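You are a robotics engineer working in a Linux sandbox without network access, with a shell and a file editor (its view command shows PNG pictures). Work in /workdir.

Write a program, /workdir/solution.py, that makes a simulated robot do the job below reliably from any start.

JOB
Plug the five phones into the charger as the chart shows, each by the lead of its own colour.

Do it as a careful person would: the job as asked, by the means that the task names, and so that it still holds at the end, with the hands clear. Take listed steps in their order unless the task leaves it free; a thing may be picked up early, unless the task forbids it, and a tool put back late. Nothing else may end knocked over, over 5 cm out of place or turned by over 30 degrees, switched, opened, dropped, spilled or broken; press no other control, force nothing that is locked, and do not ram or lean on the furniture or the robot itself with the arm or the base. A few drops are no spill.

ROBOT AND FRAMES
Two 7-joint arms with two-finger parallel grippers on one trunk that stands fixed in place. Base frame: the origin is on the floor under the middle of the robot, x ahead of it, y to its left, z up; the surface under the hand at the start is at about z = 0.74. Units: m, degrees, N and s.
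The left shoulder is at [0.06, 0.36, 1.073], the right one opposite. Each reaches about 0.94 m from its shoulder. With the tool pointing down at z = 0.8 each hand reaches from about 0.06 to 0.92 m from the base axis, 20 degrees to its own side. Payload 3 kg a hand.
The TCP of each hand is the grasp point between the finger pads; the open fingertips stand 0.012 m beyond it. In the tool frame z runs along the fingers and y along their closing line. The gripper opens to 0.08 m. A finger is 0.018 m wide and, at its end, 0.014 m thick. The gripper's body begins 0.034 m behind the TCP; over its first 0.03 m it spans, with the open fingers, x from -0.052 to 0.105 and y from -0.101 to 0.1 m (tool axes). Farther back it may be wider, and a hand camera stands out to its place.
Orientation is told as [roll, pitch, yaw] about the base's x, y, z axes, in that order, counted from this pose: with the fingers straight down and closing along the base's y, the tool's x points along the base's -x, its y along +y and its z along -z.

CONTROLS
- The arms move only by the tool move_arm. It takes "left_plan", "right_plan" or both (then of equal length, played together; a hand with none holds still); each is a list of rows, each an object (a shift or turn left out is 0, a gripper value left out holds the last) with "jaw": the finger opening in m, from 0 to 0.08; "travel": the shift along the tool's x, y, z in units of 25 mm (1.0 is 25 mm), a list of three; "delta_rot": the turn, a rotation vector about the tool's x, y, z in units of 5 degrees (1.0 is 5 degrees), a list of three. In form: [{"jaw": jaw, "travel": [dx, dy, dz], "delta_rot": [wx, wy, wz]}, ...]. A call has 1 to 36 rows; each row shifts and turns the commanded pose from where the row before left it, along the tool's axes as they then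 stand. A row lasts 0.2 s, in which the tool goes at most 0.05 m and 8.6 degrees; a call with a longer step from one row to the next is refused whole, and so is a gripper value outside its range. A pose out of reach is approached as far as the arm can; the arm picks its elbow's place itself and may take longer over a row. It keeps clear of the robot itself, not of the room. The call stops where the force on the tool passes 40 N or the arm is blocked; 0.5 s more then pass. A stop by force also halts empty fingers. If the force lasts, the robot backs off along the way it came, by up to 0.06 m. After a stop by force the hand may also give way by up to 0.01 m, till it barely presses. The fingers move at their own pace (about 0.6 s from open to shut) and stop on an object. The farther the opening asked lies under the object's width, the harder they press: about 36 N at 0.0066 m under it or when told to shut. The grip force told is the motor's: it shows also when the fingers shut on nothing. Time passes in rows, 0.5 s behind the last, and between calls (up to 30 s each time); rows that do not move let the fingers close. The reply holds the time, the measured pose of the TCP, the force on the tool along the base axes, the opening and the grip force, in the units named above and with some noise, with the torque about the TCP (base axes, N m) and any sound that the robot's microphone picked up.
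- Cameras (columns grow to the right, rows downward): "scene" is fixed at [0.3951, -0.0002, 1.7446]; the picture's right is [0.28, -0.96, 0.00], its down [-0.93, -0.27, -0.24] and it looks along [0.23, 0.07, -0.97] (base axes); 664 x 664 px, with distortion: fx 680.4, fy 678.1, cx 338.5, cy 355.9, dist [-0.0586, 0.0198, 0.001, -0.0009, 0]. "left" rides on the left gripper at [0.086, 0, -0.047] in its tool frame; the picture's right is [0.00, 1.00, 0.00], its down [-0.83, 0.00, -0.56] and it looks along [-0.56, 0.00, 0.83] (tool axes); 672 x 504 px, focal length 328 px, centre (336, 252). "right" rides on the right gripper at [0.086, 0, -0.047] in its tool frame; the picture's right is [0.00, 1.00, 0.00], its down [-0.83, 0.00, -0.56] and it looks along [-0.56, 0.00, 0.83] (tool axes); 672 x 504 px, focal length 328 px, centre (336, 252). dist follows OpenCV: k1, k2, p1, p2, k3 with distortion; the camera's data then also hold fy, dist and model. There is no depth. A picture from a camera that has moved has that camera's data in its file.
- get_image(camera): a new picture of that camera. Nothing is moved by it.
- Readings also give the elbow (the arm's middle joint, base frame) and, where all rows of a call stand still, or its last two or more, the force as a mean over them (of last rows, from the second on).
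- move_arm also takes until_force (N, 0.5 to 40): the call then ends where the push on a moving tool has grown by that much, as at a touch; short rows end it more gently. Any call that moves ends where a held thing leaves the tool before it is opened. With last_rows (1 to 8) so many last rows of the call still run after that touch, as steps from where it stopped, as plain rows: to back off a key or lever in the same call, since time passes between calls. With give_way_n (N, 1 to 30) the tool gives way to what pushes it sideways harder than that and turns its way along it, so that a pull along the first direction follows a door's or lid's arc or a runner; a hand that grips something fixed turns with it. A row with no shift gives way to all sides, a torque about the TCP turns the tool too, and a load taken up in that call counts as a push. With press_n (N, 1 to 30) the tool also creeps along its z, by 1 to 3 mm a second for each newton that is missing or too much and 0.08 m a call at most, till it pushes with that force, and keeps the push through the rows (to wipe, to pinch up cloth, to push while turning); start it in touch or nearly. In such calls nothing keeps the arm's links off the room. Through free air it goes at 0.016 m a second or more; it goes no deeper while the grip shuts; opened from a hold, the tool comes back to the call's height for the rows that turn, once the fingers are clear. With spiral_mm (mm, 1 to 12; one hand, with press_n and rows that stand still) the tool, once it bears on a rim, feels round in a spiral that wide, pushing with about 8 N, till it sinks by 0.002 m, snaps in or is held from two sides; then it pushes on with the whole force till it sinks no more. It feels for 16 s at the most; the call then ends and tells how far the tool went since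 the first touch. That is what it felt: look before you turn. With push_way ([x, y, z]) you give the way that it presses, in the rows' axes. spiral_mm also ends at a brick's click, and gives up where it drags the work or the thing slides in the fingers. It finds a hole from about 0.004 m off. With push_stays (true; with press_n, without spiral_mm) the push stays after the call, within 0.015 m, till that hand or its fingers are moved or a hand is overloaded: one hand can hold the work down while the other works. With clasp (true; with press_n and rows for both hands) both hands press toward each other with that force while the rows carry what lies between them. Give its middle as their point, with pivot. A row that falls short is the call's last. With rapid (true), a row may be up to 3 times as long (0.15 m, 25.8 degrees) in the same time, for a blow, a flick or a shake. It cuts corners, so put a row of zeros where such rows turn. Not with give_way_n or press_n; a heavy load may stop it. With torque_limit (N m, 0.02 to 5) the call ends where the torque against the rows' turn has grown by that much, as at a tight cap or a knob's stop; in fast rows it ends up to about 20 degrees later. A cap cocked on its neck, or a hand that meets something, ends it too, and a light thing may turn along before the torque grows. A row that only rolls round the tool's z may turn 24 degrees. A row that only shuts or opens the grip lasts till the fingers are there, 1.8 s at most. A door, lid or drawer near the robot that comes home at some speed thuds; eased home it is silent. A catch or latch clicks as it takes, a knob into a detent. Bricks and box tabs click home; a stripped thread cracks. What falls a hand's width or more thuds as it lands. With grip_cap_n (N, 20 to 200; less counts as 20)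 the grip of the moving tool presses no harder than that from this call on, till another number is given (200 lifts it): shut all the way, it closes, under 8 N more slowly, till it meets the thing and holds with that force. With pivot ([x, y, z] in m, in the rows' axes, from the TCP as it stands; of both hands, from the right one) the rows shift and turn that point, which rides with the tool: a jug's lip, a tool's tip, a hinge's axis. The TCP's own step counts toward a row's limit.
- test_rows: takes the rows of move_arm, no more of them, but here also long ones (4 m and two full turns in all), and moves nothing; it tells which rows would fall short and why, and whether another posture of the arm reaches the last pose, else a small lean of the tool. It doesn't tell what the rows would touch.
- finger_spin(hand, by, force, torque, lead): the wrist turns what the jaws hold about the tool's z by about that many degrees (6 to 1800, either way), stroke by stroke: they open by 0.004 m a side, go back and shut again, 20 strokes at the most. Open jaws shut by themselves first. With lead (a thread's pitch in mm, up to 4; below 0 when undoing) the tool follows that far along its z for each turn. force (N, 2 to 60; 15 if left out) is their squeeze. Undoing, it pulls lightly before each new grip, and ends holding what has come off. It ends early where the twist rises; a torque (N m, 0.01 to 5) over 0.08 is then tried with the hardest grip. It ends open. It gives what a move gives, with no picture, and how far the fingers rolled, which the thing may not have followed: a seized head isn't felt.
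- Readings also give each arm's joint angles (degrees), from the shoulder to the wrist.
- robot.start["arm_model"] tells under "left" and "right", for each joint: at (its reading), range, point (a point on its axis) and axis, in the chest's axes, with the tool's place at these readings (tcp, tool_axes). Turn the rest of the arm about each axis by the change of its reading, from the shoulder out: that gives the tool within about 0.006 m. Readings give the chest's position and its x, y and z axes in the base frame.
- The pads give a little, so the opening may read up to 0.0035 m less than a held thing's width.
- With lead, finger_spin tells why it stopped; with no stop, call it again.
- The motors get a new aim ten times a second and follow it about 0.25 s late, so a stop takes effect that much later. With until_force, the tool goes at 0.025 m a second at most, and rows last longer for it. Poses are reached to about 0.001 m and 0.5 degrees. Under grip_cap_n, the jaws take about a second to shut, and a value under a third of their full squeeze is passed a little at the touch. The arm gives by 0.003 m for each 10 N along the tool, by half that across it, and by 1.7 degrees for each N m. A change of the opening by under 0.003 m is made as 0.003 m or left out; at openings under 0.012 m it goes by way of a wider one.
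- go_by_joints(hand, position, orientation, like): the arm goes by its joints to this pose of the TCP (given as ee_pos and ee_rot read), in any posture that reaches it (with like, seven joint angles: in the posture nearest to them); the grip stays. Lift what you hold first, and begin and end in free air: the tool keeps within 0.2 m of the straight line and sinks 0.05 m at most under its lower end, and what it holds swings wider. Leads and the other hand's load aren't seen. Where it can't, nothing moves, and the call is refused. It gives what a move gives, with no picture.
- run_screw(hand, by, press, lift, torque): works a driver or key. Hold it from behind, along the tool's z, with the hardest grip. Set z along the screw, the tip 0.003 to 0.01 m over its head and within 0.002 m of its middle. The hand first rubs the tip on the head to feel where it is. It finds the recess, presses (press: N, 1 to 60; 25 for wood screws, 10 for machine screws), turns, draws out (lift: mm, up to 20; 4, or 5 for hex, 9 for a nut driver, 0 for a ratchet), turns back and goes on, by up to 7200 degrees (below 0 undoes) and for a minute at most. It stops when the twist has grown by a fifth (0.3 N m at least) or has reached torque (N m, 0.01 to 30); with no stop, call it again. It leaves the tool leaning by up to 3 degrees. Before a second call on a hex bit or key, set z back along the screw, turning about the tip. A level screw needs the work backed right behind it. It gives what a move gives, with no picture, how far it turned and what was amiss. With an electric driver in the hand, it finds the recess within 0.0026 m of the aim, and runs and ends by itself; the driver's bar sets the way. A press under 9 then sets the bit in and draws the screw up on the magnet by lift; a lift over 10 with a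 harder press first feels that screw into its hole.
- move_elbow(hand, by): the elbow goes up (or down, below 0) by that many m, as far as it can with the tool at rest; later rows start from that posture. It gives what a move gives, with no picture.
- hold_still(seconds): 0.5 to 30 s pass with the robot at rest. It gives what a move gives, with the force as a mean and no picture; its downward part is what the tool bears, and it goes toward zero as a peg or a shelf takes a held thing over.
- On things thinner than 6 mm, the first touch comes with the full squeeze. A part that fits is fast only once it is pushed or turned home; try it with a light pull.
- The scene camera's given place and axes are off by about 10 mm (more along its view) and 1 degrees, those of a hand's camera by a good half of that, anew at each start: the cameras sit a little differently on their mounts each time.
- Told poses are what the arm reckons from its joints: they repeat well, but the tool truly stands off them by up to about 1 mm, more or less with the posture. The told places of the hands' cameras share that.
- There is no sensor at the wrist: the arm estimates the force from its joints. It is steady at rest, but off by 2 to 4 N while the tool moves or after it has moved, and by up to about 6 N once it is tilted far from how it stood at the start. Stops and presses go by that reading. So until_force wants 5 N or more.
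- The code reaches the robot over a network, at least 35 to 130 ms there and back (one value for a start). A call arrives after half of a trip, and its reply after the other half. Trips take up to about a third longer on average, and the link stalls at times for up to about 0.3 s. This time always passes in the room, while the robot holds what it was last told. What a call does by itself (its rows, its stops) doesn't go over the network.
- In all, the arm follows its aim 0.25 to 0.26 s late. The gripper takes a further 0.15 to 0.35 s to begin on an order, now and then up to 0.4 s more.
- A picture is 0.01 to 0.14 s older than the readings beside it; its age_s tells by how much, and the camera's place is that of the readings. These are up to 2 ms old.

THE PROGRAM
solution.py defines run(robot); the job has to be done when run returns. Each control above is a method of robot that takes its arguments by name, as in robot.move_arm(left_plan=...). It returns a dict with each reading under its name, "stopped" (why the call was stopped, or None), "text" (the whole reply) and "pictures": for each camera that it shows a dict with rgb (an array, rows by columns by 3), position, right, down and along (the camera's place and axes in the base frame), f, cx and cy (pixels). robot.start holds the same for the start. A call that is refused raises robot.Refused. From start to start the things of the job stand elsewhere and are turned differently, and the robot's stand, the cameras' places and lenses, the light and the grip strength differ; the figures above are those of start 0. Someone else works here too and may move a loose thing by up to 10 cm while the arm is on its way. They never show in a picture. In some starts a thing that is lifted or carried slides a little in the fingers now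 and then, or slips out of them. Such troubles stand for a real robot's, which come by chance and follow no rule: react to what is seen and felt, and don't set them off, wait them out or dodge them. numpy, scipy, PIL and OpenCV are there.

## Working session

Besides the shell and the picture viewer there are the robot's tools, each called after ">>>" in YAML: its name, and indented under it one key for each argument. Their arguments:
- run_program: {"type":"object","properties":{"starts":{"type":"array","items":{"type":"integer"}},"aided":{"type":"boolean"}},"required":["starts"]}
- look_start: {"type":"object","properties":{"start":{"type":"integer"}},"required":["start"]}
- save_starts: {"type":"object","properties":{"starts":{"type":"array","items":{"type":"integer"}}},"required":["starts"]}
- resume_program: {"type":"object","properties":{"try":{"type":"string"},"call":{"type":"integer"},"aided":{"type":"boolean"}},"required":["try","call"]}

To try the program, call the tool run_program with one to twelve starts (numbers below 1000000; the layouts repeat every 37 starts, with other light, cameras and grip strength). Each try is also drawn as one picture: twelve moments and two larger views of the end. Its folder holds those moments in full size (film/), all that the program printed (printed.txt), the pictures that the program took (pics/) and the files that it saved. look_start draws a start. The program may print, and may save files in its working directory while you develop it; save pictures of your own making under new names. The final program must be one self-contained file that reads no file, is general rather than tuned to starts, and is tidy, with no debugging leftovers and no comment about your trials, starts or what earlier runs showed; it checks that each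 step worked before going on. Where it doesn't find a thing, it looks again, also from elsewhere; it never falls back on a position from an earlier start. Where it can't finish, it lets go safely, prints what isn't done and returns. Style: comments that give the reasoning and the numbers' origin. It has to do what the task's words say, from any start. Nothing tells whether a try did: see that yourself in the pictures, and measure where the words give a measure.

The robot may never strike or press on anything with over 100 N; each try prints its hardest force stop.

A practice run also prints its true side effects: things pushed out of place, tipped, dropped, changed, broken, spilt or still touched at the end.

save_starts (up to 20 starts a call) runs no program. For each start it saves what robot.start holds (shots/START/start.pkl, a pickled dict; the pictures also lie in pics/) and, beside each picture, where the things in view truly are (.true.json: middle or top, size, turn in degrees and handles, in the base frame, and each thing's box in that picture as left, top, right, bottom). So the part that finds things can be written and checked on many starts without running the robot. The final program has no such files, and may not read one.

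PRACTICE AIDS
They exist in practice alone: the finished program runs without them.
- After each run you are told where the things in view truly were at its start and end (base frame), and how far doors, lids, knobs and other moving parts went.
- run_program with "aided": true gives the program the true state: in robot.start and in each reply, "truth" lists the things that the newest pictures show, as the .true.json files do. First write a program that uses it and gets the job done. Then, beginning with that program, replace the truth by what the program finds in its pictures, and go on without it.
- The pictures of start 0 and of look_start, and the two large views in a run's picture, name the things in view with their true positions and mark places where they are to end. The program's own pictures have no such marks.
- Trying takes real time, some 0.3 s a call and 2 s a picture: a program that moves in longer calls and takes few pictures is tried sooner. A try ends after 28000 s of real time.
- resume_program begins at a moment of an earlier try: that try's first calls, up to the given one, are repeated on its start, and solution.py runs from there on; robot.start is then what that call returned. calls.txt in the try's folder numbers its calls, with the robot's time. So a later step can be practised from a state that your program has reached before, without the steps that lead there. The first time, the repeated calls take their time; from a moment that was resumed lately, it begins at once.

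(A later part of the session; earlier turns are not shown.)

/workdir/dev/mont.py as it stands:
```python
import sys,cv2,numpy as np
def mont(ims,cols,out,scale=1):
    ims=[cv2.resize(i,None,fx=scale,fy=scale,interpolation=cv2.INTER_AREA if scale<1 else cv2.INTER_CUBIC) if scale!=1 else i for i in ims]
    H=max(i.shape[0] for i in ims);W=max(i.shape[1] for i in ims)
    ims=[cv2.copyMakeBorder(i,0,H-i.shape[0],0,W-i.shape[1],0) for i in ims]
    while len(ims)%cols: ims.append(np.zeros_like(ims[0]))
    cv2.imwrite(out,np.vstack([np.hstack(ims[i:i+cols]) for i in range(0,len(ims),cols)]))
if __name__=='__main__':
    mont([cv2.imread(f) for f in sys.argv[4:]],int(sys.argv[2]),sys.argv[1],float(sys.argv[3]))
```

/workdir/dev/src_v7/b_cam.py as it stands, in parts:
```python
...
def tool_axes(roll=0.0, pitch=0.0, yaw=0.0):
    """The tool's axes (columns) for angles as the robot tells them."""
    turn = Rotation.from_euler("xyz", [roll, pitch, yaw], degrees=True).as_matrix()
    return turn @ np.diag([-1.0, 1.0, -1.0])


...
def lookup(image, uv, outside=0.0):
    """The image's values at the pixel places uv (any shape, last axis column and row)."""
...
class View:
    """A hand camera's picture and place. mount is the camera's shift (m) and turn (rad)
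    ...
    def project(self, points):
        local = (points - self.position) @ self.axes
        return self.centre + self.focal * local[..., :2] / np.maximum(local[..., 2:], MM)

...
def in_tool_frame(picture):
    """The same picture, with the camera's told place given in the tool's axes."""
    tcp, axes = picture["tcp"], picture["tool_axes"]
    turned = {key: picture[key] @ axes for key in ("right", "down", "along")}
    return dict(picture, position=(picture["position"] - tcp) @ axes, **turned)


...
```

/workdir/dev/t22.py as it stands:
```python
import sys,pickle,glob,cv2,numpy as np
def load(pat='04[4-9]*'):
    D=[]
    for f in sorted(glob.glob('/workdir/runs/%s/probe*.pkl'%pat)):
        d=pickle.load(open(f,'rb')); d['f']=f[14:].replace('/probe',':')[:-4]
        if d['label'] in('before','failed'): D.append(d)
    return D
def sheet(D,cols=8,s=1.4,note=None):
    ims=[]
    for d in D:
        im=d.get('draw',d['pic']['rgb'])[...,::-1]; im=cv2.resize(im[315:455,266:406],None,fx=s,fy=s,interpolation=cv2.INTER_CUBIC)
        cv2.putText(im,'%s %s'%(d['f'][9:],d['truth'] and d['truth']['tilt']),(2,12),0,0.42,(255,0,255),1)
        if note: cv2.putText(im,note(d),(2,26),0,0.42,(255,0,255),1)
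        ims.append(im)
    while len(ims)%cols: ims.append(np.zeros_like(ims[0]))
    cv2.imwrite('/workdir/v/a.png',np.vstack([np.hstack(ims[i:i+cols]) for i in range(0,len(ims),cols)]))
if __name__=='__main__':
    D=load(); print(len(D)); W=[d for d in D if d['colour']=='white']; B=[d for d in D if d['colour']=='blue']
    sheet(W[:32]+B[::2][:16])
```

```bash
cd /workdir; diff dev/src_v7/j_job.py dev/src/j_job.py; cat dev/src/i_plan.py
```

```text
174a175,179
>         if grasp.height == HIGH:
>             # A bent cord may hold a plug nose down or on edge. Pressed on the table, the plug
>             # turns level in the fingers.
>             arm.play([{}] * 10, press_n=12)
>             log("  levelled", (arm.tcp - tcp) / MM, arm.gap)
229,230c234,235
<         """Push straight till the plug snaps in; if it stands on the rim, aim a little otherwise."""
<         arm = grasp.arm
---
>         """Feel for the socket's mouth, and once the tongue is in it, push till the plug snaps in."""
>         arm, misses = grasp.arm, []
238,240c243,251
<             # The catch takes 13 N, and a finger that rubs on a neighbour as much again.
<             arm.move((aim + [0.025, 0, 0], axes), step=0.002, rest=0, until_force=27)
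<             log("  pushed", tilt, y, z, (arm.tcp - touch) / MM, arm.heard("snap"))
---
>             # On the rim, over 15 N would turn the plug in the fingers. The arm stops late and
>             # gives 1 mm for 4.5 N, so even at this pace it adds 5 N to the limit.
>             arm.move((aim + [0.012, 0, 0], axes), step=0.0007, rest=0, until_force=9)
>             depth = arm.tcp[0] - touch[0]
>             log("  felt", tilt, y, z, (arm.tcp - touch) / MM, arm.heard("snap"))
>             # That force takes a tongue 2.3 mm into the mouth; the catch behind it takes 16 N.
>             if not arm.heard("snap") and depth > min(misses, default=0.0) + 1.2 * MM:
>                 arm.shift([0.016, 0, 0], step=0.001, rest=0, until_force=25)
>                 log("  pushed", tilt, y, z, (arm.tcp - touch) / MM, arm.heard("snap"))
242a254
>             misses.append(depth)
269,270c281,282
<         """Ease the two neighbours of an empty port apart by 2 mm each, with the backs of
<         the fingers, so that the fingers can pass between them with the plug."""
---
>         """Ease the neighbours of an empty port aside by 2 mm, with the backs of the
>         fingers, so that the fingers can pass them with the plug."""
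284,287c296,299
<         if due and grasp.width > CORD and len(neighbours(socket, self.seated)) == 2:
<             self.make_room(arm, socket)
<         elif len(neighbours(socket, self.seated)) == 2:
<             due = False
---
>         if neighbours(socket, self.seated):
>             due = due and grasp.width > CORD
>             if due:
>                 self.make_room(arm, socket)


# ---------------------------------------------------------------- planning a grasp

# Leaning the fingers ahead draws the hand back from the rack and adds reach; beyond
# 25 degrees the camera would come within 15 mm of the table.
PITCHES = (-10, 0, -18, -25)
BEHIND = 3 * MM        # the fingers behind the body's middle: they stay 4 mm from the rack
SKIM = 1.2 * MM        # the fingertips' height over the table when they take a plug,
HIGH = 4.4 * MM        # when they have to stay above a cord that lies beside it,
LOW = 0.4 * MM         # when they take a cord,
CARRY = 52 * MM        # when they carry a plug: over seated plugs and their cords,
DRAG = 12 * MM         # and when they draw one by its cord: just over the other plugs
NOISE = 8              # mm2 of a map that need not be a thing
# The lowest edges of the hand in tool axes: body, block before it, camera, fingers.
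HAND = MM * np.vstack([grid(*edges).reshape(-1, 3) for edges in (
    ([-22, 0, 22], np.linspace(-101, 101, 41), [-35]),
    ([-53, -42, -31], [-18, 0, 18], [-41]),
    ([88], [-17, 0, 17], [-44]), ([106], [-17, 0, 17], [-62]),
    ([-10, 10], np.linspace(-27, 27, 10), [12]), ([-12, 12], [-37, 37], [-20]))])

# frame: on the table under the fingertips, with the tool's yaw. heading: of what is pinched,
# toward the tongue; width: its width; opening: of the fingers before; tether: how far it may
# be taken from the lead's seated end. cost: 1 is about a move. run_in: how far ahead of
# the frame the fingers come down.
Grasp = namedtuple("Grasp", "arm frame pitch height heading width opening tether cost run_in",
                   defaults=[0.0])
# The ways to pull a cord, in its own axes. A short pull cannot draw another lead tight.
PULLS = np.array([Frame([0, 0, 0], angle).world([-length * MM, 0, 0])
                  for length in (30, 45, 60, 75) for angle in range(-50, 51, 20)])


def tool_pose(frame, pitch, height):
    """The pose that has the fingers' ends over this frame, their lowest edge at this height."""
    axes = tool_axes(0, pitch, frame.yaw)
    # A finger is 18 mm wide and, shut, ends 12.3 mm beyond the TCP.
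    ends = frame.origin + (height + 9 * MM * abs(np.sin(np.radians(pitch)))) * UP
    return ends - 12.3 * MM * axes[:, 2], axes


def clears_rack(tcp, axes, seated):
    """Whether the hand keeps 2 mm from the rack and the seated plugs."""
    x, y, z = (tcp + HAND @ axes.T).T
    heights = [PHONE_TOP * ((x > -2 * MM) & (y > RACK_RIGHT - 3 * MM) & (y < RACK_LEFT + 3 * MM)),
               CHARGER_TOP * ((x > -3 * MM) & (abs(y) < CHARGER_HALF + 5 * MM))]
    heights += [(PORT_Z + 4.5 * MM) * ((x > -0.038) & (abs(y - SOCKETS[socket, 1]) < 0.011))
                for socket in seated]
    height = np.max(heights, axis=0)
    return not np.any((height > 0) & (z < height + 2 * MM))


def way_to_reach(arms, frame, seated, socket=None, pitches=PITCHES):
    """The best arm and pitch that get at this frame, and at the socket too if one is
    given; None if there is none."""
    # From farther round, the shortest turn back would lead through the wrist's stop.
    if abs(frame.yaw) > 165:
        return None
    ways = []
    for rank, pitch in enumerate(pitches):
        poses = [tool_pose(frame, pitch, SKIM)]
        if not clears_rack(*poses[0], seated):
            continue
        if socket is not None:
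            poses.append(tool_pose(Frame([-0.01, SOCKETS[socket, 1], 0]), pitch, PORT_Z))
        for arm in arms:
            spare = min(arm.spare_reach(*pose) for pose in poses)
            if spare > 8 * MM and arm.can_turn(frame.origin, frame.yaw):
                ways.append((0.012 * rank - min(spare, 0.04) - 0.01 * spare, arm, pitch))
    return min(ways, key=lambda way: way[0])[1:] if ways else None


def outline(plug):
    """Points that fill the plug, from its sleeve to the tip of its tongue."""
    length, width, _, tongue = np.array(SHAPES[plug.kind]) / MM
    return plug.frame.world(np.vstack([
        patch((-length / 2, length / 2), (-width / 2, width / 2), 3),
        patch((length / 2, length / 2 + tongue), (2 - width / 2, width / 2 - 2), 3),
        patch((-length / 2 - 8, -length / 2), (-2, 2), 3)]))


def neighbours(socket, seated):
    """The seated plugs that a finger has to pass on the way to this socket."""
    return [other for other in seated if max(socket, other) < PORTS and abs(other - socket) == 1]


def within_tether(places, socket, tether):
    """Whether the fingers can bring what they hold to these places: the cord is long enough,
    and they are clear of the rack and of the table's edge."""
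    x = places[..., 0]
    return (np.linalg.norm(places - SOCKETS[socket], axis=-1) < tether) & (x > -0.3) & (x < -0.04)


class Grasps:
    """The ways to take one plug, as a map shows them.

    mate is the socket of the lead's other end, others are the other loose plugs, and tried
    the places where a grasp was tried before."""

    def __init__(self, arms, table, plug, mate, others, seated, tried):
        self.arms, self.table, self.plug, self.mate = arms, table, plug, mate
        self.seated, self.tried = seated, tried
        self.bodies = np.vstack([np.zeros((0, 3))] + [outline(other) for other in others])
        self.untwisted = next(filter(None, (table.untwisted(plug, other) for other in others)), None)

    def clutter(self, layer, frame, width):
        """What lies on a thing of this width, beside it, and under the fingers (mm2), with
        fingers of 18 by 14 mm and a margin of 1.5 mm; None if they would land on a plug."""
        inner = (width + ROOM) / 2 / MM + 1.5
        x, y, _ = frame.local(self.bodies).T / MM
        if np.any((abs(x) < 10.5) & (abs(y) < inner + 14)):
            return None
        areas = [self.table.area(layer, frame, (-11, 11), across)
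                 for across in (width / 2 / MM - 1, inner, inner + 14)]
        return np.diff(areas, prepend=0)

    def risk(self, frame):
        """The cost of a place where grasps have failed, or where the fingers would press on
        a cord within 65 mm of its socket, which may lever its plug out."""
        x, y, _ = frame.world(patch((-10, 10), (-26, 26), 4)).T
        levers = any(np.any((x > -0.065) & (abs(y - SOCKETS[socket, 1]) < 0.006)) for socket in self.seated)
        return 1.5 * levers + sum(np.linalg.norm(frame.origin - place) < 8 * MM for place in self.tried)

    def tether(self, frame, length):
        """How far from the lead's seated end a point may go that is this length from the plug.
        A seventh of the cord is left for its bends."""
        if self.mate not in self.seated:
            return np.inf
        return max(min(0.85 * (LEAD - length), 0.3), np.linalg.norm(frame.origin - SOCKETS[self.mate]))

    def on_body(self, socket=None):
        """The best grasp on the body, or None. With a socket, one from which the same
        arm can push the plug home."""
        if not self.plug.score:
            return None
        width, heading = SHAPES[self.plug.kind].width, self.plug.frame.yaw
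        layer = self.table.in_the_way(self.plug, 0.04)
        # The fingers are 1 mm too thick for the gap to a neighbour in the charger; far back
        # and high up on the plug they rub least. There they have to be nearly upright.
        narrow = socket is not None and neighbours(socket, self.seated)
        holds = [(BEHIND, PITCHES, 0.3 if narrow else 0.0), (9 * MM, PITCHES[:2], 0.1)]
        # The closing fingers turn a plug by 10 degrees; that can keep the hand off the rack.
        turns = [(0, 0.0), (-10 * np.sign(heading), 0.15)]
        if socket is None:
            holds.append((-5 * MM, PITCHES, 0.2))
            turns.append((-180 * np.sign(heading), 0.3))
        elif len(narrow) == 2:
            holds.pop(0)
        grasps = []
        for (behind, pitches, worse), (turn, skew) in itertools.product(holds, turns):
            frame = Frame(self.plug.frame.world([-behind, 0, 0]), heading + turn)
            clutter = self.clutter(layer, frame, width)
            way = clutter is not None and way_to_reach(self.arms, frame, self.seated, socket, pitches)
            # A cord on the plug would be caught between plug and palm, and be carried along.
            if not way or socket is not None and clutter[0] > NOISE:
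                continue
            over, beside, under = clutter
            cost = worse + skew + 1.5 * (over > NOISE) + beside / 200 + under / 600 + self.risk(frame)
            height = HIGH if narrow or beside + under > NOISE else SKIM
            grasps.append(Grasp(way[0], frame, way[1], height, frame.yaw - 180 * round(turn / 180),
                                width, width + ROOM, self.tether(frame, 0.0), cost))
        return min(grasps, key=lambda grasp: grasp.cost, default=None)

    def from_the_front(self):
        """A grasp on a body that another plug lies against, or None. The fingers come down
        before it and slide back along its sides, which pushes the other one off."""
        frame, width = self.plug.frame, SHAPES[self.plug.kind].width
        if not self.plug.score or self.clutter(self.table.seen, frame, width) is not None:
            return None
        for run_in in np.arange(10, 51, 5) * MM:
            landing = Frame(frame.world([run_in, 0, 0]), frame.yaw)
            clutter = self.clutter(self.table.in_the_way(self.plug, 0.04), landing, width)
            way = clutter is not None and way_to_reach(self.arms, landing, self.seated)
            if way and way_to_reach(way[:1], frame, self.seated, pitches=way[1:]):
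                cost = 0.5 + 6 * run_in + clutter.sum() / 200 + self.risk(landing) + self.risk(frame)
                return Grasp(way[0], frame, way[1], HIGH if clutter.sum() > NOISE else SKIM, frame.yaw,
                             width, width + ROOM, self.tether(frame, 0.0), cost, run_in)
        return None

    def on_cord(self):
        """The best grasp on the cord, near the plug and well away from other cords, or None."""
        best, cord = None, self.table.follow_cord(self.plug)
        for rank, along in enumerate(cord[:45]):
            length = 0.026 + rank * STEP
            # The farther from the plug the cord is taken, the less surely the plug follows.
            least = 0.35 + 6 * length
            if best and best.cost < least:
                break
            tether = self.tether(along, length)
            if not within_tether(along.world(PULLS), self.mate, tether).any():
                continue
            layer = self.table.in_the_way(self.plug, length)
            yaw = wrap(2 * along.yaw) / 2
            bend = abs(wrap(cord[max(rank - 2, 0)].yaw - cord[:rank + 3][-1].yaw))
            # Taken askew, the cord bends between the fingers, and the hand keeps off the rack.
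            for skew in (skew for skew in (0, 18, 36) if skew <= abs(yaw) + 5):
                frame = Frame(along.origin, yaw - skew * np.sign(yaw))
                span = CORD + 18 * MM * np.tan(np.radians(skew))
                clutter = self.clutter(layer, frame, span + 2 * MM)
                if clutter is None or clutter[0] + clutter[1] > NOISE / 2:
                    continue
                way = way_to_reach(self.arms, frame, self.seated, pitches=sorted(PITCHES, key=abs))
                cost = least + skew / 120 + (bend / 80) ** 2 + clutter[2] / 30 + self.risk(frame)
                seen = self.table.at(self.table.seen, frame.origin) > 0.5
                if way and seen and not (best and best.cost < cost):
                    best = Grasp(way[0], frame, way[1], LOW, along.yaw, CORD, span + ROOM, tether, cost)
        return best

    def to_move(self):
        """The best grasp that is good enough to bring the plug to a better place, or None."""
        body = self.on_body() or self.from_the_front()
        # A pull on a twisted cord draws the twist tight, and drags both plugs.
        cord = None if body and self.untwisted else self.on_cord()
        return min(filter(None, (body, cord)), key=lambda grasp: grasp.cost, default=None)

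    def to_untwist(self):
        """The grasp with which a twist can be undone, or None."""
        grasp = self.untwisted and self.to_move
        # 20 mm short of its place, the plug is still across the other one.
        reaches = grasp and within_tether(self.untwisted.origin, self.mate, grasp.tether + 0.02)
        return grasp if reaches and grasp.width > CORD else None

    def to_insert(self, socket):
        """The best grasp to push the plug home with; None if it had better be moved first."""
        grasp = self.on_body(socket)
        return grasp if grasp and grasp.cost < self.to_move.cost + 1 else None


# ---------------------------------------------------------------- planning the order

def cover(places, start, end):
    """How likely (0 to 1) a plug at each of these places is to have a cord in its way that
    leaves the rack at y = start, and whose other end is at y = end."""
    # A lead hangs in a parabola about 0.19 m deep; this is its first half.
    share = np.linspace(0, 1, 30)
    course = np.column_stack([-0.02 - 0.17 * share, start + (end - start) / 2 * (1 - np.sqrt(1 - share))])
    off = np.linalg.norm(np.asarray(places)[..., None, :2] - course, axis=-1).min(axis=-1)
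    # The open fingers take up 26 mm to each side, and a cord lies some 15 mm off that line.
    return np.exp(-(off / 0.04) ** 2)


def swept(y, start, end):
    """How likely a plug at y is to be dragged along by a cord that goes from start to end."""
    return 0.8 * ((y - start) * (y - end) < 0)


def cornered(places):
    """How near (0 to 1) to the rack these places are. There the hand cannot turn, and the
    cords of seated plugs hang in the air."""
    return np.clip((places[..., 0] + 0.1) / 0.04, 0, 1)


def off_goal(goal, places):
    """The cost of these places for a plug that is to go to this frame: 1 at 30 mm from it."""
    return (np.linalg.norm(places - goal.origin, axis=-1) / 0.03) ** 2 + cornered(places)


class Order:
    """What each order of plugging costs: the loose plugs that cords would sweep or cover.

    places are those of the loose plugs, by their sockets; mates pairs the sockets of each lead."""

    def __init__(self, places, mates):
        self.places, self.mates = places, mates
        self.threats = functools.cache(self.threats)
        self.best = functools.cache(self.best)

    def hazard(self, places, socket, last):
        """How likely plugs at these places are to suffer when this socket is plugged;
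        last tells that the lead's other end is in by then."""
        mate, goal = self.mates[socket], SOCKETS[socket, 1]
        start, end = (self.places.get(own, SOCKETS[own])[1] for own in (socket, mate))
        end = SOCKETS[mate, 1] if last else end
        y = places[..., 1]
        # Cords that cross drag each other: on its way to the charger, one may shift plugs 70 mm off.
        on_the_way = (y > min(start, goal) - 0.07) & (y < max(start, goal) + 0.07)
        shifted = (socket < PORTS) * cornered(places) * on_the_way
        return (1 + cornered(places)) * np.max([swept(y, start, goal), cover(places, goal, end),
                                                last * cover(places, end, goal), 0.5 * shifted], axis=0)

    def threats(self, socket, last):
        threats = {own: float(self.hazard(place, socket, last)) for own, place in self.places.items()}
        threats.pop(socket, None)
        if self.mates[socket] in threats:
            # The lead's other end goes along with the cord, unless the rack is in its way.
            place, goal = self.places[self.mates[socket]], SOCKETS[socket, 1]
            threats[self.mates[socket]] = float(cornered(place) * cover(place, goal, goal))
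        return threats

    def threatened(self, socket, seated):
        """The hazard for each plug that is still loose when this socket is plugged."""
        threats = self.threats(socket, self.mates[socket] in seated)
        return {own: hazard for own, hazard in threats.items() if own not in seated}

    def cost(self, socket, seated):
        """The cost of the best order that goes on with this socket."""
        # Carrying one end of a lead pushes its loose end toward the rack. It is hardest to
        # get back from under the charger's close cords, so the phones come first.
        early = (socket < PORTS) * sum(phone not in seated for phone in range(PORTS, len(SOCKETS)))
        wedged = len(neighbours(socket, seated)) == 2
        return (sum(self.threatened(socket, seated).values()) + 0.5 * early + 0.8 * wedged
                + self.best(seated | {socket})[0])

    def best(self, seated):
        """The cost of the best order from here on, and its first socket."""
        return min(((self.cost(socket, seated), socket) for socket in self.mates if socket not in seated),
                   default=(0.0, None))

    def exposure(self, own, socket, seated, places):
        """What it costs if the plug for the socket own waits at each of these places, in
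        the best order that goes on with the given socket."""
        mate, goal = SOCKETS[[self.mates[own], own], 1]
        worst = cover(places, mate, mate)
        while socket != own:
            if socket != self.mates[own]:
                worst = np.maximum(worst, self.hazard(places, socket, self.mates[socket] in seated))
            seated = seated | {socket}
            socket = self.best(seated)[1]
        # From there its own cord will sweep the plugs that are left, and may cross itself.
        y = places[:, 1]
        harm = sum(swept(self.places[other][1], y, goal) for other in self.threatened(own, seated))
        return worst + harm + 0.3 * swept(mate, y, goal) + 0.4 * cornered(places)


def free_spot(arms, table, plug, grasp, socket, mate, seated, exposure):
    """Where the fingers are to put down what they hold, so that the plug lies free, has
    little exposure (a function of places) and can be taken to its socket by one arm.
    None if the fingers can reach no place."""
    layer = table.in_the_way(plug, 0.25)
    if grasp.width == CORD:
        # The plug follows a pull on its cord by as much.
        places = plug.frame.world(PULLS)
    else:
        # Nearer to the rack the hand has no room; farther off, the cord would hang off the table.
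        places = grid(np.arange(-0.2, -0.055, 0.01), np.arange(-0.28, 0.42, 0.01), [0.0]).reshape(-1, 3)
        places = places[abs(np.linalg.norm(places - plug.frame.origin, axis=1) - 0.135) < 0.115]
    root = ([plug.frame] + table.follow_cord(plug)[:18])[-1].world([-0.02, 0, 0])
    spots = []
    for place, risk in zip(places, exposure(places)):
        shift = plug.frame.local(place)
        # The cord is springy: the plug swings with the line from a point farther down it.
        swing = wrap(bearing(place - root) - bearing(plug.frame.origin - root))
        spot = Frame(place, wrap(plug.frame.yaw + np.clip(swing, -45, 45)))
        # Things count three times on the plug's own place, and once where the fingers go.
        clutter = sum(table.area(layer, spot, (-15 - margin, 20 + margin), 15 + margin)
                      for margin in (0, 8, 18))
        cost = clutter / 300 + 4 * np.linalg.norm(shift) + 1.5 * risk + max(abs(spot.yaw) - 30, 0) / 100
        if grasp.width == CORD:
            goal = Frame(Frame(grasp.frame.origin, grasp.heading).world(shift), grasp.frame.yaw)
        else:
            spot = Frame(place, np.clip(spot.yaw, -25, 25))
            turn = np.clip(spot.yaw - grasp.heading, -110, 110)
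            # From a bend narrower than 70 mm the plug springs ahead and outward when it is let go.
            aside = place[1] - SOCKETS[mate, 1]
            spring = (mate in seated and abs(aside) < 0.07) * np.array([15, 9 * np.sign(aside), 0]) * MM
            goal = Frame(spot.world(plug.frame.local(grasp.frame.origin)) - spring, grasp.frame.yaw + turn)
        if within_tether(goal.origin, mate, grasp.tether):
            spots.append((cost, spot, goal))
    reachable = []
    for _, spot, goal in sorted(spots, key=lambda entry: entry[0]):
        if way_to_reach([grasp.arm], goal, seated, pitches=[grasp.pitch]):
            # It may end 12 mm ahead of that place, and turned by 15 degrees.
            if all(way_to_reach(arms, Frame(spot.origin + [0.012, 0, 0], spot.yaw + turn), seated, socket)
                   for turn in (-15, 15)):
                return goal
            reachable.append(goal)
    return reachable[0] if reachable else None
```

```bash
cd /workdir; cat dev/src/b_cam.py; cat dev/z_probe.py dev/z_dev.py dev/mk.sh dev/final.sh dev/xh.py dev/x25.py dev/x26.py dev/xf.py; cat dev/t20.py
```

```text
# ---------------------------------------------------------------- geometry and pictures

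def tool_axes(roll=0.0, pitch=0.0, yaw=0.0):
    """The tool's axes (columns) for angles as the robot tells them."""
    turn = Rotation.from_euler("xyz", [roll, pitch, yaw], degrees=True).as_matrix()
    return turn @ np.diag([-1.0, 1.0, -1.0])


def unit(v):
    return v / np.maximum(np.linalg.norm(v, axis=-1, keepdims=True), 1e-12)


def wrap(angle):
    return (angle + 180.0) % 360.0 - 180.0


def bearing(v):
    return np.degrees(np.arctan2(v[1], v[0]))


def grid(*axes):
    """All combinations of the given values, as an array of shape (n1, n2, ..., len(axes))."""
    return np.stack(np.meshgrid(*axes, indexing="ij"), axis=-1)


def lookup(image, uv, outside=0.0):
    """The image's values at the pixel places uv (any shape, last axis column and row)."""
    flat = np.asarray(uv, np.float32).reshape(-1, 2)
    count = len(flat)
    # OpenCV's maps may not be over 32767 long, so the points are folded into rows.
    flat = np.pad(flat, ((0, -count % 256), (0, 0))).reshape(-1, 256, 2)
    values = cv2.remap(image, flat, None, cv2.INTER_LINEAR,
                       borderMode=cv2.BORDER_CONSTANT, borderValue=(outside,) * 4)
    tail = image.shape[2:]
    return values.reshape((-1,) + tail)[:count].reshape(np.shape(uv)[:-1] + tail)


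def blur(image, sigma):
    return cv2.GaussianBlur(image, (0, 0), sigma)


class Frame:
    """A place with axes: x ahead, y to the left, z up when its angles are zero."""

    def __init__(self, origin, yaw=0.0, pitch=0.0):
        self.origin, self.yaw = np.array(origin, float), yaw
        self.axes = Rotation.from_euler("xyz", [0.0, pitch, yaw], degrees=True).as_matrix()

    def world(self, local):
        return self.origin + np.asarray(local, float) @ self.axes.T

    def local(self, world):
        return (np.asarray(world, float) - self.origin) @ self.axes


def distance(frame, other):
    return np.linalg.norm(frame.origin - other.origin)


class View:
    """A hand camera's picture and place. mount is the camera's shift (m) and turn (rad)
    from its told place, in its own axes."""

    def __init__(self, picture, mount):
        self.picture = picture
        told = np.column_stack([picture["right"], picture["down"], picture["along"]])
        self.position = picture["position"] + told @ mount[:3]
        self.axes = told @ Rotation.from_rotvec(mount[3:]).as_matrix()
        self.focal = picture["f"]
        self.centre = np.array([picture["cx"], picture["cy"]])
        self.rgb = picture["rgb"]

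    def grey(self):
        return self.rgb.astype(np.float32).mean(axis=2)

    def project(self, points):
        local = (points - self.position) @ self.axes
        return self.centre + self.focal * local[..., :2] / np.maximum(local[..., 2:], MM)

    def sees(self, points, margin=4):
        uv = self.project(points)
        size = np.array(self.rgb.shape[1::-1])
        return np.all((uv >= margin) & (uv < size - margin), axis=-1)

    def on_level(self, uv, z):
        """Where the lines of sight through the pixels uv meet the level z."""
        flat = (np.asarray(uv, float) - self.centre) / self.focal
        rays = flat @ self.axes[:, :2].T + self.axes[:, 2]
        return self.position + rays * (z - self.position[2]) / np.minimum(rays[..., 2:], -1e-3)


def in_tool_frame(picture):
    """The same picture, with the camera's told place given in the tool's axes."""
    tcp, axes = picture["tcp"], picture["tool_axes"]
    turned = {key: picture[key] @ axes for key in ("right", "down", "along")}
    return dict(picture, position=(picture["position"] - tcp) @ axes, **turned)


def summit(values):
    """The place of the highest value along the last axis, refined by a parabola."""
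    k = np.clip(values.argmax(axis=-1), 1, values.shape[-1] - 2)[..., None]
    before, top, after = (np.take_along_axis(values, k + i, -1)[..., 0] for i in (-1, 0, 1))
    bend = np.maximum(2 * top - before - after, 1e-9)
    return k[..., 0] + np.clip((after - before) / (2 * bend), -1, 1)


NP=[0]
def probe(job,arm,label):
    plug=job.cur
    r=arm.robot.get_image(camera=arm.hand); pic=r['pictures'][arm.hand]
    pic=dict(pic,position=arm.frame.local(pic['position']),**{k:pic[k]@arm.frame.axes for k in('right','down','along')},tcp=arm.tcp,tool_axes=arm.axes,gap=arm.gap)
    t=[t for t in r.get('truth',[]) if t['name']=='%s %s plug'%(plug.colour,plug.kind)]
    t=t[0] if t else None
    if t:
        c=arm.frame.local(t['centre']); 
        log('  probe',label,'tilt',t['tilt'],'yaw',t['yaw'],'rel',(c-arm.tcp)/MM,'ft',round(1000*(t['foot_top_z'][1]-t['foot_top_z'][0])),'z',round(c[2]*1e3,1),'F',np.round(arm.reply[arm.hand+'_wrist_force']))
    else: log('  probe',label,'none')
    if 0: pickle.dump(dict(pic=pic,mount=arm.mount,truth=t,label=label,colour=plug.colour,kind=plug.kind,tip=getattr(job,'curtip',None),frame=(arm.frame.origin,arm.frame.yaw),grasp=tuple(job.curg[2:]) if job.curg else None),open('probe%03d.pkl'%NP[0],'wb')); NP[0]+=1
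_look,_take,_insert,_push=Job.look_closely,Job.take,Job.insert,Job.push_home
def look_closely(self,arm,plug,around):
    r=_look(self,arm,plug,around); self.cur=r[0]; self.curg=None; self.curtip=None
    if self.cur.kind=='large': probe(self,arm,'table')
    return r
def take(self,g):
    r=_take(self,g); self.curg=g
    return r
def insert(self,plug,g,tip):
    self.curtip=tip
    if g.height==HIGH: probe(self,g.arm,'lifted')
    return _insert(self,plug,g,tip)
def push_home(self,g,socket,tip,away):
    r=_push(self,g,socket,tip,away)
    if not r: probe(self,g.arm,'failed')
    return r
Job.look_closely,Job.take,Job.insert,Job.push_home=look_closely,take,insert,push_home

import pickle
LOG=[]; SNAPS=[]
def log(*a):
    LOG.append(' '.join(str(np.round(x,3 if np.ndim(x) and np.abs(x).max()<0.6 else 4 if abs(np.max(x))<0.1 else 2)) if isinstance(x,(float,np.ndarray,np.floating)) else str(x)[:90] for x in a))
    open('log.txt','a').write(LOG[-1]+'\n')
def snap(job,views):
    M=job.table; pal=np.array([[0,0,255],[0,220,255],[0,200,0],[255,80,0],[255,255,255]])
    im=np.clip(sum((M.cords[c]+M.bodies[c])[...,None]*pal[i]*0.5 for i,c in enumerate(COLOURS))+M.seen[...,None]*40,0,255).astype(np.uint8)[::-1,::-1].copy()
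    px=lambda p:(int(im.shape[1]-(p[1]-M.low[1])/MM),int(im.shape[0]-(p[0]-M.low[0])/MM))
    for (c,k),p in job.plugs.items():
        cv2.line(im,px(p.frame.origin),px(p.frame.world([0.025,0,0])),(255,0,255),1); cv2.putText(im,k[0].upper()+str(int(p.score*100)),px(p.frame.origin+[0,-0.012,0]),0,0.4,(255,0,255),1)
    cv2.putText(im,str(len(SNAPS)),(5,25),0,0.8,(255,255,255),2)
    cv2.imwrite('map%02d.png'%len(SNAPS),im); log('== survey',len(SNAPS),sorted(job.seated),'t',int(job.arms[0].reply['clock']))
    SNAPS.append(0)
    pickle.dump(dict(last=[(v.picture) for v in views],mounts={a.hand:a.mount for a in job.arms},frames={a.hand:(a.frame.origin,a.frame.yaw) for a in job.arms},sockets=job.sockets),open('state.pkl','wb'))
def finish(job):
    import resource
    if job: print('MB',resource.getrusage(0).ru_maxrss//1024,'moves',sum(job.tries.values()),{k:v for k,v in job.tries.items() if v!=1})
_play=Arm.play
def play(self,rows,**o):
    r=_play(self,rows,**o)
    if r and 'until_force' not in o or r and '40' in r: log('  STOP',r[:200],self.tcp)
    if self.heard('pop'): log('  POP')
    return r
Arm.play=play
#!/bin/bash
cd /workdir; cat dev/src/*.py $@ > solution.py; python3 -m py_compile solution.py && wc -l solution.py
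#!/bin/bash
cd /workdir; cat dev/src/*.py | grep -vE '^\s*(log\(|snap\(self, views\)|finish\(job\))' > solution.py; python3 -m py_compile solution.py && wc -l solution.py

def restore(robot, folder, seated):
    st=pickle.load(open('/workdir/runs/%s/state.pkl'%folder,'rb'))
    arms=[Arm(robot,h) for h in SIDE] if 'arm_model' in robot.start else None
    if arms is None:
        s0=pickle.load(open('/workdir/shots/0/start.pkl','rb'))
        for k in ('arm_model','chest position','chest axes'): robot.start.setdefault(k,s0[k])
        arms=[Arm(robot,h) for h in SIDE]
    r=robot.hold_still(seconds=0.5)
    for a in arms:
        a.mount=st['mounts'][a.hand]; a.frame=Frame(*st['frames'][a.hand]); a.reply=r
    job=Job(arms,st['sockets']); job.seated=set(seated)
    return job
def shot(arm,name):
    v=View(arm.picture(),arm.mount); cv2.imwrite(name+'.png',v.rgb[...,::-1]); pickle.dump((v.picture,arm.mount),open(name+'.pkl','wb')); return v
def tru(arm,name):
    r=arm.robot.get_image(camera='scene')
    r2=arm.robot.get_image(camera=arm.hand)
    for t in r2.get('truth',[])+r.get('truth',[]):
        if t['name']==name: return {k:v for k,v in t.items() if k not in('name','box','size')}
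def force(arm):
    arm.reply=arm.robot.hold_still(seconds=0.6); return np.array(arm.reply[arm.hand+'_wrist_force'])
def pick(job,key,height=None):
    job.survey(*SURVEYS[0]); plug=job.plugs[key]; socket=job.sockets[key]
    g=job.grasps(plug,job.table,job.arms).on_body(socket); arm=g.arm
    plug,table=job.look_closely(arm,plug,g.frame)
    g=job.grasps(plug,table,[arm]).on_body(socket)
    if height: g=g._replace(height=height)
    print('take',job.take(g),g.pitch,g.height,arm.gap)
    held=(plug.frame.origin + SHAPES[plug.kind].height / 2 * UP - arm.tcp) @ arm.axes * [1, 0, 1]
    job.lift(plug,g)
    return arm,plug,g,held
def rel(arm,home): return np.round((arm.tcp-home)/MM,1).tolist()
def shove(arm,home,extra=14):
    x=arm.tcp[0]
    st=arm.move((np.r_[home[0]+extra*MM,arm.tcp[1:]],arm.axes),step=0.002,until_force=28,rest=0)
    print(' shove',rel(arm,home),np.round(arm.reply[arm.hand+'_wrist_force']),arm.heard('snap'),arm.heard('pop'),(st or '')[:60]); return arm.heard('snap')
def F(arm): return np.round(arm.reply[arm.hand+'_wrist_force']).astype(int).tolist()
import glob
def setup(robot):
    t=robot.start['clock']
    d='/workdir/runs/'+min(FOLDERS,key=lambda f:min(abs(t-x) for x in FOLDERS[f])); print(d,t)
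    L=[l for l in open(d+'/log.txt') if l.startswith('== survey') and int(l.split()[-1])<t+8]
    return restore(robot,d.split('/')[-1],eval(''.join(L[-1].split()[3:-2])))
def tilt_now(job,arm):
    t=[t for t in arm.robot.get_image(camera=arm.hand).get('truth',[]) if t['name']=='%s %s plug'%(job.cur.colour,job.cur.kind)]
    return t and (t[0]['tilt'],((arm.frame.local(t[0]['centre'])-arm.tcp)/MM).round().tolist())
def run(robot):
    job=setup(robot)
    for _ in range(NMOVES):
        job.survey(*SURVEYS[0]); m=job.choose() if len(job.seated)<10 else None
        if not m: break
        job.handle(*m)
    print('\n'.join(LOG))
NMOVES=3
FOLDERS={'039_start192':[539,649,729],'039_start158':[662,742,858,943]}
import glob,re,sys,numpy as np
from lg import nums
rows=[]
for d in sorted(glob.glob('/workdir/runs/*')):
    if not (sys.argv[1]<=d.split('/')[-1][:3]): continue
    try: L=open(d+'/log.txt').read().split('== survey')
    except: continue
    for blk in L[1:]:
        ls=blk.strip().split('\n')
        P=[l for l in ls if 'pushed' in l]
        if not P: continue
        seated=eval(re.search(r'\[.*\]',ls[0]).group())
        head=[l for l in ls if l.split()[0] in('red','green','blue','white','yellow')][0]
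        g=nums([l for l in ls if 'grasp' in l][0]); near=[l for l in ls if 'near' in l][-1]
        c,k=head.split()[0],near.split()[1]
        s=['red','green','yellow','white','blue'].index(c)
        nb=sum(o in seated for o in (s-1,s+1) if 0<=o<5) if k=='large' else 0
        rows.append((d.split('/')[-1],ls[0].split()[0],c,k,nb,g[3],g[4],g[6],[(nums(p),'True' in p) for p in P],nums(near)))
import collections
C=collections.Counter((r[3],r[4],r[6]>3,r[8][0][1],r[8][-1][1]) for r in rows)
for k in sorted(C): print(k,C[k])
for r in rows:
    if not r[8][0][1]: print(*r[:8],'yaw',r[9][2],r[9][3],' '.join('(%g,%g,%g)%s%.0f/%.0f'%(*p[:3],'OK' if ok else 'no',p[3],p[5]) for p,ok in r[8]))
ok=np.array([r[8][0][0][3:6] for r in rows if r[8][0][1] and r[3]=='large']); print(np.percentile(ok,[1,10,50,90,99],axis=0))
```

```bash
cd /workdir/dev; cat > t23.py <<'E'
from lib import *
from t22 import load,sheet
def profile(d,delta):
    view=View(in_tool_frame(d['pic']),d['mount']); gp=d['grasp'][0]
    ax=tool_axes(0,gp,0); fwd,up=ax[0],ax[2]   # world x and z in tool axes
    edge=d['tip']-0.009*fwd+0.0045*up
    zs=np.arange(-4,8.01,0.5)
    pts=edge+zs[:,None,None]*MM*up+np.arange(-5,5.1,0.5)[None,:,None]*MM*np.array([0,1,0])
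    return zs,np.median(lookup(view.rgb.max(axis=2).astype(np.float32),view.project(pts)),axis=1)
if __name__=='__main__':
    D=[d for d in load() if d['tip'] is not None]
    print(len(D))
    D.sort(key=lambda d:(d['colour'],d['truth']['tilt'] if d['truth'] else 0))
    for d in D[::2]:
        zs,p=profile(d,0); print(d['colour'][:3],d['label'][:2],d['truth'] and int(d['truth']['tilt']),' '.join('%3d'%x for x in p))
E
python3 t23.py
```

```text
148
blu be 76  20  19  18  18  17  25  38  39  32  11   6   6   7   7   6  11  33  17   9  10  10  11  11  11  11
blu be 82  29  26  25  24  24  24  27  26  20   9   8   9  10  28  35  10  12  12  12  13  12  13  13  13  13
blu be 83  28  32  34  40  43  44  44  36   8   7   9  10  20  38  11  12  12  13  14  13  15  14  14  14  14
blu be 90  29  31  30  32  36  40  42  40  46  11  12  12  13  13  13  14  14  14  14  13  13  13  15  22  68
blu be 90  39  43  48  51  54  55  57  55  29  12  11  11  12  12  13  14  14  15  15  16  16  22  65  78  77
blu be 90  36  41  44  43  43  46  44  37  12  10  11  11  25  55  23  18  19  19  20  22  23  22  22  22  22
blu be 90  24  25  24  23  23  19  25  17  13   8   7   3  33  18   9   9  10  11  11  12  13  12  12  12  12
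blu be 91  29  30  30  52  51  54  57  60  30  14  14  15  15  16  16  17  17  18  17  20  48  99 103  61  31
blu be 91  32  33  35  37  42  46  48  44  37  14  12  12  12  13  13  14  16  16  16  17  17  18  19  20  63
blu be 97  50  52  59  66  69  75  79  76  45  14  12  12  13  13  14  15  15  16  17  17  17  17  18  52  84
blu be 100  57  58  58  59  58  56  52  40  33  27  36  22   9  11  12  13  13  14  15  16  16  17  17  17  17
blu be 104  87  92  96  99 101 102 105 100  92  76  32  17  18  20  22  22  22  24  24  25  26  24  27  26  29
blu be 105  57  60  63  68  75  81  85  86  58  14  42  52  20  20  21  22  23  23  25  24  25  26  26  24  24
blu be 106  58  61  66  71  78  84  90  83  66  26  20  71  21  19  21  22  22  23  23  24  25  24  25  25  25
blu be 115  99 101 102 104 106 107 103  84  60  55  38   9  55  40  19  22  23  24  25  26  27  27  27  27  27
gre be 75  19  20  20  18  31  45  44  45  24   7  10   9  10   8  35  30  13  15  16  16  16  17  17  17  17
gre be 75  17  17  17  30  42  42  43  45  35  10  11  13  13  12  12  14  14  10  51  29  15  16  16  17  16
gre be 82  14  14  15  16  16  15  16  20  18   8   6   5   6   7   6   8   8  37  26  10  11  11  11  11  12
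gre be 90  24  27  28  30  33  35  35  36  17  39  30  10  11  10  11  11  13  13  13  13  14  14  14  14  49
gre be 90  17  18  19  19  20  21  21   4   4   5   6  11  31  14   8   8   9   9   9   9   9   9   9  10  10
gre be 90  22  30  38  42  48  75  75  83  68  17  18  18  19  19  20  21  22  22  22  23  23  21  51 121 118
gre be 90  20  20  26  30  28  50  52  56  48  11  11  12  12  12  13  13  13  14  14  14  13  40  89  85  86
gre be 91  17  17  17  17  18  18  25  16  11  10  27  20   7   8   8  10  11  11  11  12  13  12  12  12  12
gre be 91  31  39  45  61  78  81  86  90  72  22  20  21  21  22  22  23  24  24  25  26  26  26 136 136 135
gre be 97  66  74  80  82  87  90  92  56  14   9  27  69  20  23  24  25  26  27  27  28  28  28  29  29  29
gre be 100  35  36  37  37  37  39  38  38  23  18  13   5   7   6  22  34  10  12  11  13  14  14  13  13  12
gre be 105  30  31  32  34  36  39  46  47  34  23   7   8   9  10  10  11  11  12  12  12  12  12  12  64  74
gre be 108  51  52  52  53  52  52  52  43  40  30  26  24  23   7   8   9  11  15  12  37  39  16  18  19  19
gre be 116  35  37  39  40  43  44  44  51  42  38  24   6   5   4  28  43  12  13  14  15  15  15  15  15  15
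red be 82  38  37  40  40  40  40  41  33   9   8  10  11  17  61  18  18  19  19  20  21  21  21  22  23  23
red be 90  25  27  29  31  32  33  33  28   7   4   8  28  10   7   8   8   8   9   9   9   9   9   9   9   9
red be 90  50  54  56  59  63  66  66  54  15  17  17  17  18  18  19  21  21  21  21  20  21  23 104 100 103
red be 90  47  47  45  44  44  42  46  39  31  27  12   4  32  27  12  13  14  16  16  18  18  19  19  19  19
red be 90  48  53  55  57  57  58  52  34   5  14  41  10  11  11  13  13  13  15  15  15  15  15  15  14  16
red be 90  43  44  43  43  43  42  39  43  31  27  23  17  12   9  10  10  12  14  16  51  33  18  19  20  20
red be 92  21  21  21  21  21  21  19  16   8   7   6   5   5   9  21  31   8   8   9   9  10  10  10  10  11
red be 100  48  48  48  51  50  51  49  42  29  25  23  18  31  40  14  12  12  13  13  13  13  15  15  15  15
red be 100  29  30  31  33  34  34  34  42  34  32  22   7   8  10  12  11  14  46  16  15  15  16  16  17  17
red be 101  32  32  33  32  32  33  31  34  29  20  16  17  12   1  21  35  10   8   9   9  11  12  11  12  12
red be 105 103 106 109 115 117 119 118 117  98  68  36  12  11  60  38  19  22  23  25  25  25  27  27  27  27
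red be 108  35  35  35  36  38  37  39  38  31  27  25  23  19   7   8   8  10  11  35  42  13  15  16  17  17
red be 111  24  25  25  26  26  26  25  29  23  20  17  15  15  11   4   4  22  22   6   7   8   8   9   9   9
red be 115  98 101 105 106 107 107 104  94  64  50  51  21  14  15  15  16  17  18  19  20  20  21  21  21  23
red be 115 121 124 126 128 129 127 111  70  55  52  25  15  16  25  80  31  22  23  23  24  25  25  26  26  26
red be 123  72  74  79  79  83  83  87  74  67  62  56  53  46  16  17  17  17  18  18  19  20  21  22  22  22
red be 126  51  54  58  59  60  61  61  60  61  47  40  36  34  31  20  11  11  12  12  13  14  14  15  15  15
whi be 75  50  46  42  44  47  45  45  43  20   9   9  10  11  11  13  13  13  13  40  31  16  16  17  17  16
whi be 83  53  56  63  76  83  90  92  93 102  29   7  10  40  19  14  16  17  19  19  20  20  21  22  21  21
whi be 89  33  32  32  31  32  33  34  34  19  14  14  13  14  14  11   9   6   7   7  14  32   9  11  11  11
whi be 90  79  79  96 112 115 114 122 121  47  20  22  23  23  25  26  26  27  27  28  30  29  31  30  61 133
whi be 90  58  53  52  52  74  75  84 109  79  19  19  19  19  20  20  21  22  23  23  23  24  24  24  25  25
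whi be 90  37  44  51  60  83  87  96 101  18  14  14  15  15  15  16  16  17  16  17  18  19  18  17  18  47
whi be 91 109 116 123 122 127 130 128 132  83  59  20  20  20  22  23  24  24  25  26  26  27  27  27  28  28
whi be 95  37  38  41  43  47  50  53  54  29  11   7  35  21  11  11  12  13  13  13  14  14  14  15  14  14
whi be 104  53  56  60  64  72  81  89  99  39  59  22  14  15  17  16  17  18  18  18  18  19  19  19  18  20
whi be 107  96 101 105 107 110 113 117 104  47   5  39  29  11  13  13  14  15  15  16  16  16  16  17  17  17
whi be 108  85  83  86  88  88  89  92  36  30  24  20  20  13   7   7  13  47  16  13  15  16  16  17  18  18
whi be 108  52  49  50  54  56  61  68  58  48  43  37  31  30  18  14  46  15  13  15  16  17  17  19  19  20
whi be 123  70  74  75  78  79  81  87  61  40  35  32  30  13   5   4   3   5  41  38  13  15  16  15  15  16
whi be 123 119 122 124 125 128 130 131 108  43  41  35  34  34   3   3  21  58  16  15  17  18  18  19  19  20
yel be 75  40  41  40  51  67  66  69  62  13  11  13  12  12  13  51  23  19  19  20  21  22  22  22  22  22
yel be 76  63  62  60  56  55  60  57  57  59  48  14  13  14  15  41  31  17  18  19  19  19  20  21  21  21
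yel be 90  25  24  23  23  23  23  14  10   6   6   6  14  14  12   8   8  26  12   8   9  10  10  11  11  11
yel be 90  48  48  49  47  46  43  44  33  26  22   5   6   8   7  40  23  14  16  16  17  18  19  19  19  20
yel be 90  55  52  52  68  83  96 104 111  99  24  21  21  21  22  23  24  24  25  24  26  80 124 129 107  92
yel be 91  47  50  52  53  54  55  54  40  30  39  14  13  13  14  16  18  19  19  18  19  19  19  20  20  37
yel be 92  58  60  63  69  72  74  72  65  61  26  11  12  12  13  14  15  16  16  16  18  18  18  18  19  64
yel be 94  78  83  83  85  88  87  88  62  41  30  14  15  15  16  17  17  19  21  20  21  21  22  23  23  46
yel be 102  65  69  70  72  71  72  72  73  60  30  20  20  10   9  10  10  10  11  12  13  13  14  13  13  12
yel be 105  70  74  81  88  98 106 113 101  53  22  55  37  16  18  20  21  21  21  23  23  22  24  24  24  23
yel be 107  96 108 116 123 127 131 137 140 139 113  18   2  54  42  16  19  19  20  20  20  21  22  21  22  22
yel be 108  72  72  74  75  74  74  62  33  24  20  17  17  36  10   8   9  10  11  11  12  12  12  12  13  12
yel be 115 132 133 135 137 139 141 142 135  56  50  45  59  34  16  19  20  21  21  22  23  24  23  24  25  25
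yel be 122  96  98 102 103 102 100  92  54  36  32  30  27  10   5   5   4   2  19  49  22  14  15  16  16  16
```

```bash
cd /workdir/dev; cat src/f_table.py | sed -n 1,60p; grep -n "def is_plugged" -A32 src/*.py | cut -d- -f3- | head -60; cat src/c_pads.py | head -70
```

```text
# ---------------------------------------------------------------- the leads on the table

# A plug's body (length, width, height) and the length of its metal tongue.
Shape = namedtuple("Shape", "length width height tongue")
SHAPES = {"large": Shape(24 * MM, 17 * MM, 9 * MM, 9 * MM),
          "small": Shape(21 * MM, 13 * MM, 8 * MM, 7 * MM)}
CORD = 4 * MM
LEAD = 0.48     # from the middle of one plug to that of the other
STEP = 6 * MM   # between the points at which a cord is followed
ROOM = 7 * MM   # how much wider than a thing the fingers are opened to take it
# frame: on the table under the middle of the body, x along the tongue.
Plug = namedtuple("Plug", "colour kind frame score")


def patch(xs, ys, step=1.5):
    """Points that fill a rectangle on the table, given by its limits in mm."""
    lines = [np.linspace(a, b, max(2, round((b - a) / step) + 1)) for a, b in (xs, ys)]
    return grid(*lines, [0.0]).reshape(-1, 3) * MM


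def both_sides(points):
    return np.vstack([points, points * [1, -1, 1]])


def sleeve(plug):
    """The frame where the cord leaves the stiff sleeve behind the plug's body."""
    return Frame(plug.frame.world([-SHAPES[plug.kind].length / 2 - 8 * MM, 0, 0]), plug.frame.yaw)


class TableMap:
    """The table before the rack as seen from above, put together from some views.

    bodies and cords tell for each cell and colour how surely a plug's body, or any part
    of that lead, lies there; seen tells where the views show the table at all."""

    def __init__(self, views, seated, low, high, cell):
        self.low, self.cell = np.array(low, float), cell
        self.ground = grid(np.arange(low[0], high[0], cell), np.arange(low[1], high[1], cell),
                           [0.0])[:, :, 0]
        shape = self.ground.shape[:2]
        bodies, cords = (np.zeros(shape + (5,), np.float32) for _ in range(2))
        steepest = np.zeros(shape)
        for view in views:
            steep = unit(view.position - self.ground)[..., 2] * self.shown(view, seated)
            better = steep > steepest
            if better.any():
                bodies[better], cords[better] = (layer[better] for layer in self.layers(view, steep > 0))
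                steepest[better] = steep[better]
        self.seen = (steepest > 0).astype(np.float32)
        self.bodies, self.cords = ({colour: layers[..., i].copy() for i, colour in enumerate(COLOURS)}
                                   for layers in (bodies, cords))
        self.followed = {}
        self.others = {colour: np.delete(cords, i, axis=2).max(axis=2) for i, colour in enumerate(COLOURS)}

    def shown(self, view, seated):
        """The cells that neither the fingers, the rack nor a seated plug hide."""
        points = self.ground + 4 * MM * UP
        x, y, _ = np.moveaxis(self.ground, -1, 0)
src/f_table.py:232:def is_plugged(views, socket, colour, kind):
    """Whether the views show a plug of this colour in the socket; None if none shows the place."""
    shape = SHAPES[kind]
    # From where the cameras look, the back of a plug is seen against wood or the dark charger.
    back = patch((3 - shape.length / MM, 9 - shape.length / MM), (-3.5, 3.5))
    back += SOCKETS[socket] + shape.height / 2 * UP
    views = [view for view in views if view.sees(back).all() and not behind_fingers(view, back).any()]
    if not views:
        return None
    view = min(views, key=lambda v: abs(v.position[1] - SOCKETS[socket, 1]))
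    rgb = lookup(balanced(view, table_before(view.position[1])), view.project(back))
    if colour == "white":
        return bool(np.mean(rgb.min(axis=1) > np.maximum(0.55, 0.8 * rgb.max(axis=1))) > 0.5)
    return bool(tints(rgb[None])[..., COLOURS.index(colour)].mean() > 0.5)

# ---------------------------------------------------------------- finger pads

# The dark side of a pad that faces the camera, in tool axes: it lies half a finger's
# width from the TCP, is PAD_THICK across, and runs from PAD_END back to PAD_ROOT.
PAD_SIDE, PAD_THICK, PAD_END, PAD_ROOT = 10.6 * MM, 8.05 * MM, 8.75 * MM, -5 * MM


def pad_edges(gap):
    """Points on the pads' dark outline, and the way from dark to pale at each."""
    points, outward = [], []
    for side in (-1, 1):
        for z in np.linspace(PAD_ROOT, PAD_END - 1.5 * MM, 10):
            points.append([PAD_SIDE, side * (gap / 2 + PAD_THICK), z])
            outward.append([0, side, 0])
        for y in np.linspace(2 * MM, PAD_THICK - MM, 10):
            points.append([PAD_SIDE, side * (gap / 2 + y), PAD_END])
            outward.append([0, 0, 1])
    return np.array(points), np.array(outward, float)


def find_pads(pictures):
    """Find the pads in pictures with different openings, taken against the pale table.

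    Returns a first mount (its shift only) and the edges seen, or None."""
    pictures = [in_tool_frame(picture) for picture in pictures]
    # The camera may sit 10 mm beside its told place, and three times that along its view.
    shifts = grid(*[np.arange(-n, n + 1) * s * MM for n, s in ((14, 1), (14, 1), (22, 1.5))])
    shifts = shifts.reshape(-1, 3)
    score = np.zeros(len(shifts))
    for picture in pictures:
        view = View(picture, np.zeros(6))
        light = np.log(blur(view.grey(), 1.5) + 10)
        points, outward = pad_edges(picture["gap"])
        moved = points - (shifts @ view.axes.T)[:, None]
        step = (lookup(light, view.project(moved + MM * outward), np.nan)
                - lookup(light, view.project(moved - MM * outward), np.nan))
        score += np.clip(np.nan_to_num(step), -0.6, 0.6).mean(axis=1) / len(pictures)
    # A pad is under half as bright as what borders it: a true fit scores nearly 0.6.
    if score.max() < 0.4:
        return None
    mount = np.r_[shifts[score > score.max() - 0.01].mean(axis=0), np.zeros(3)]
    edges = []
    offsets = np.arange(-8, 8.1, 0.5)
    for picture in pictures:
        view = View(picture, mount)
        points, outward = pad_edges(picture["gap"])
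        uv = view.project(points)
        along = unit(view.project(points + MM * np.cross(outward, [1, 0, 0])) - uv)
        normal = along[:, ::-1] * [1, -1]
        normal *= np.sign(np.sum(normal * (view.project(points + MM * outward) - uv), 1))[:, None]
        profile = lookup(blur(view.grey(), 0.8), uv[:, None] + offsets[:, None] * normal[:, None])
        found = offsets[0] + 0.5 * summit(np.gradient(profile, axis=1))
        edges.append((picture, points, uv + found[:, None] * normal, normal))
    return mount, edges


def pad_errors(edges, mount):
    """How far (px) the edges seen lie from where this mount puts them."""
    return np.concatenate([np.sum((View(picture, mount).project(points) - uv) * normal, axis=1)
                           for picture, points, uv, normal in edges])
```

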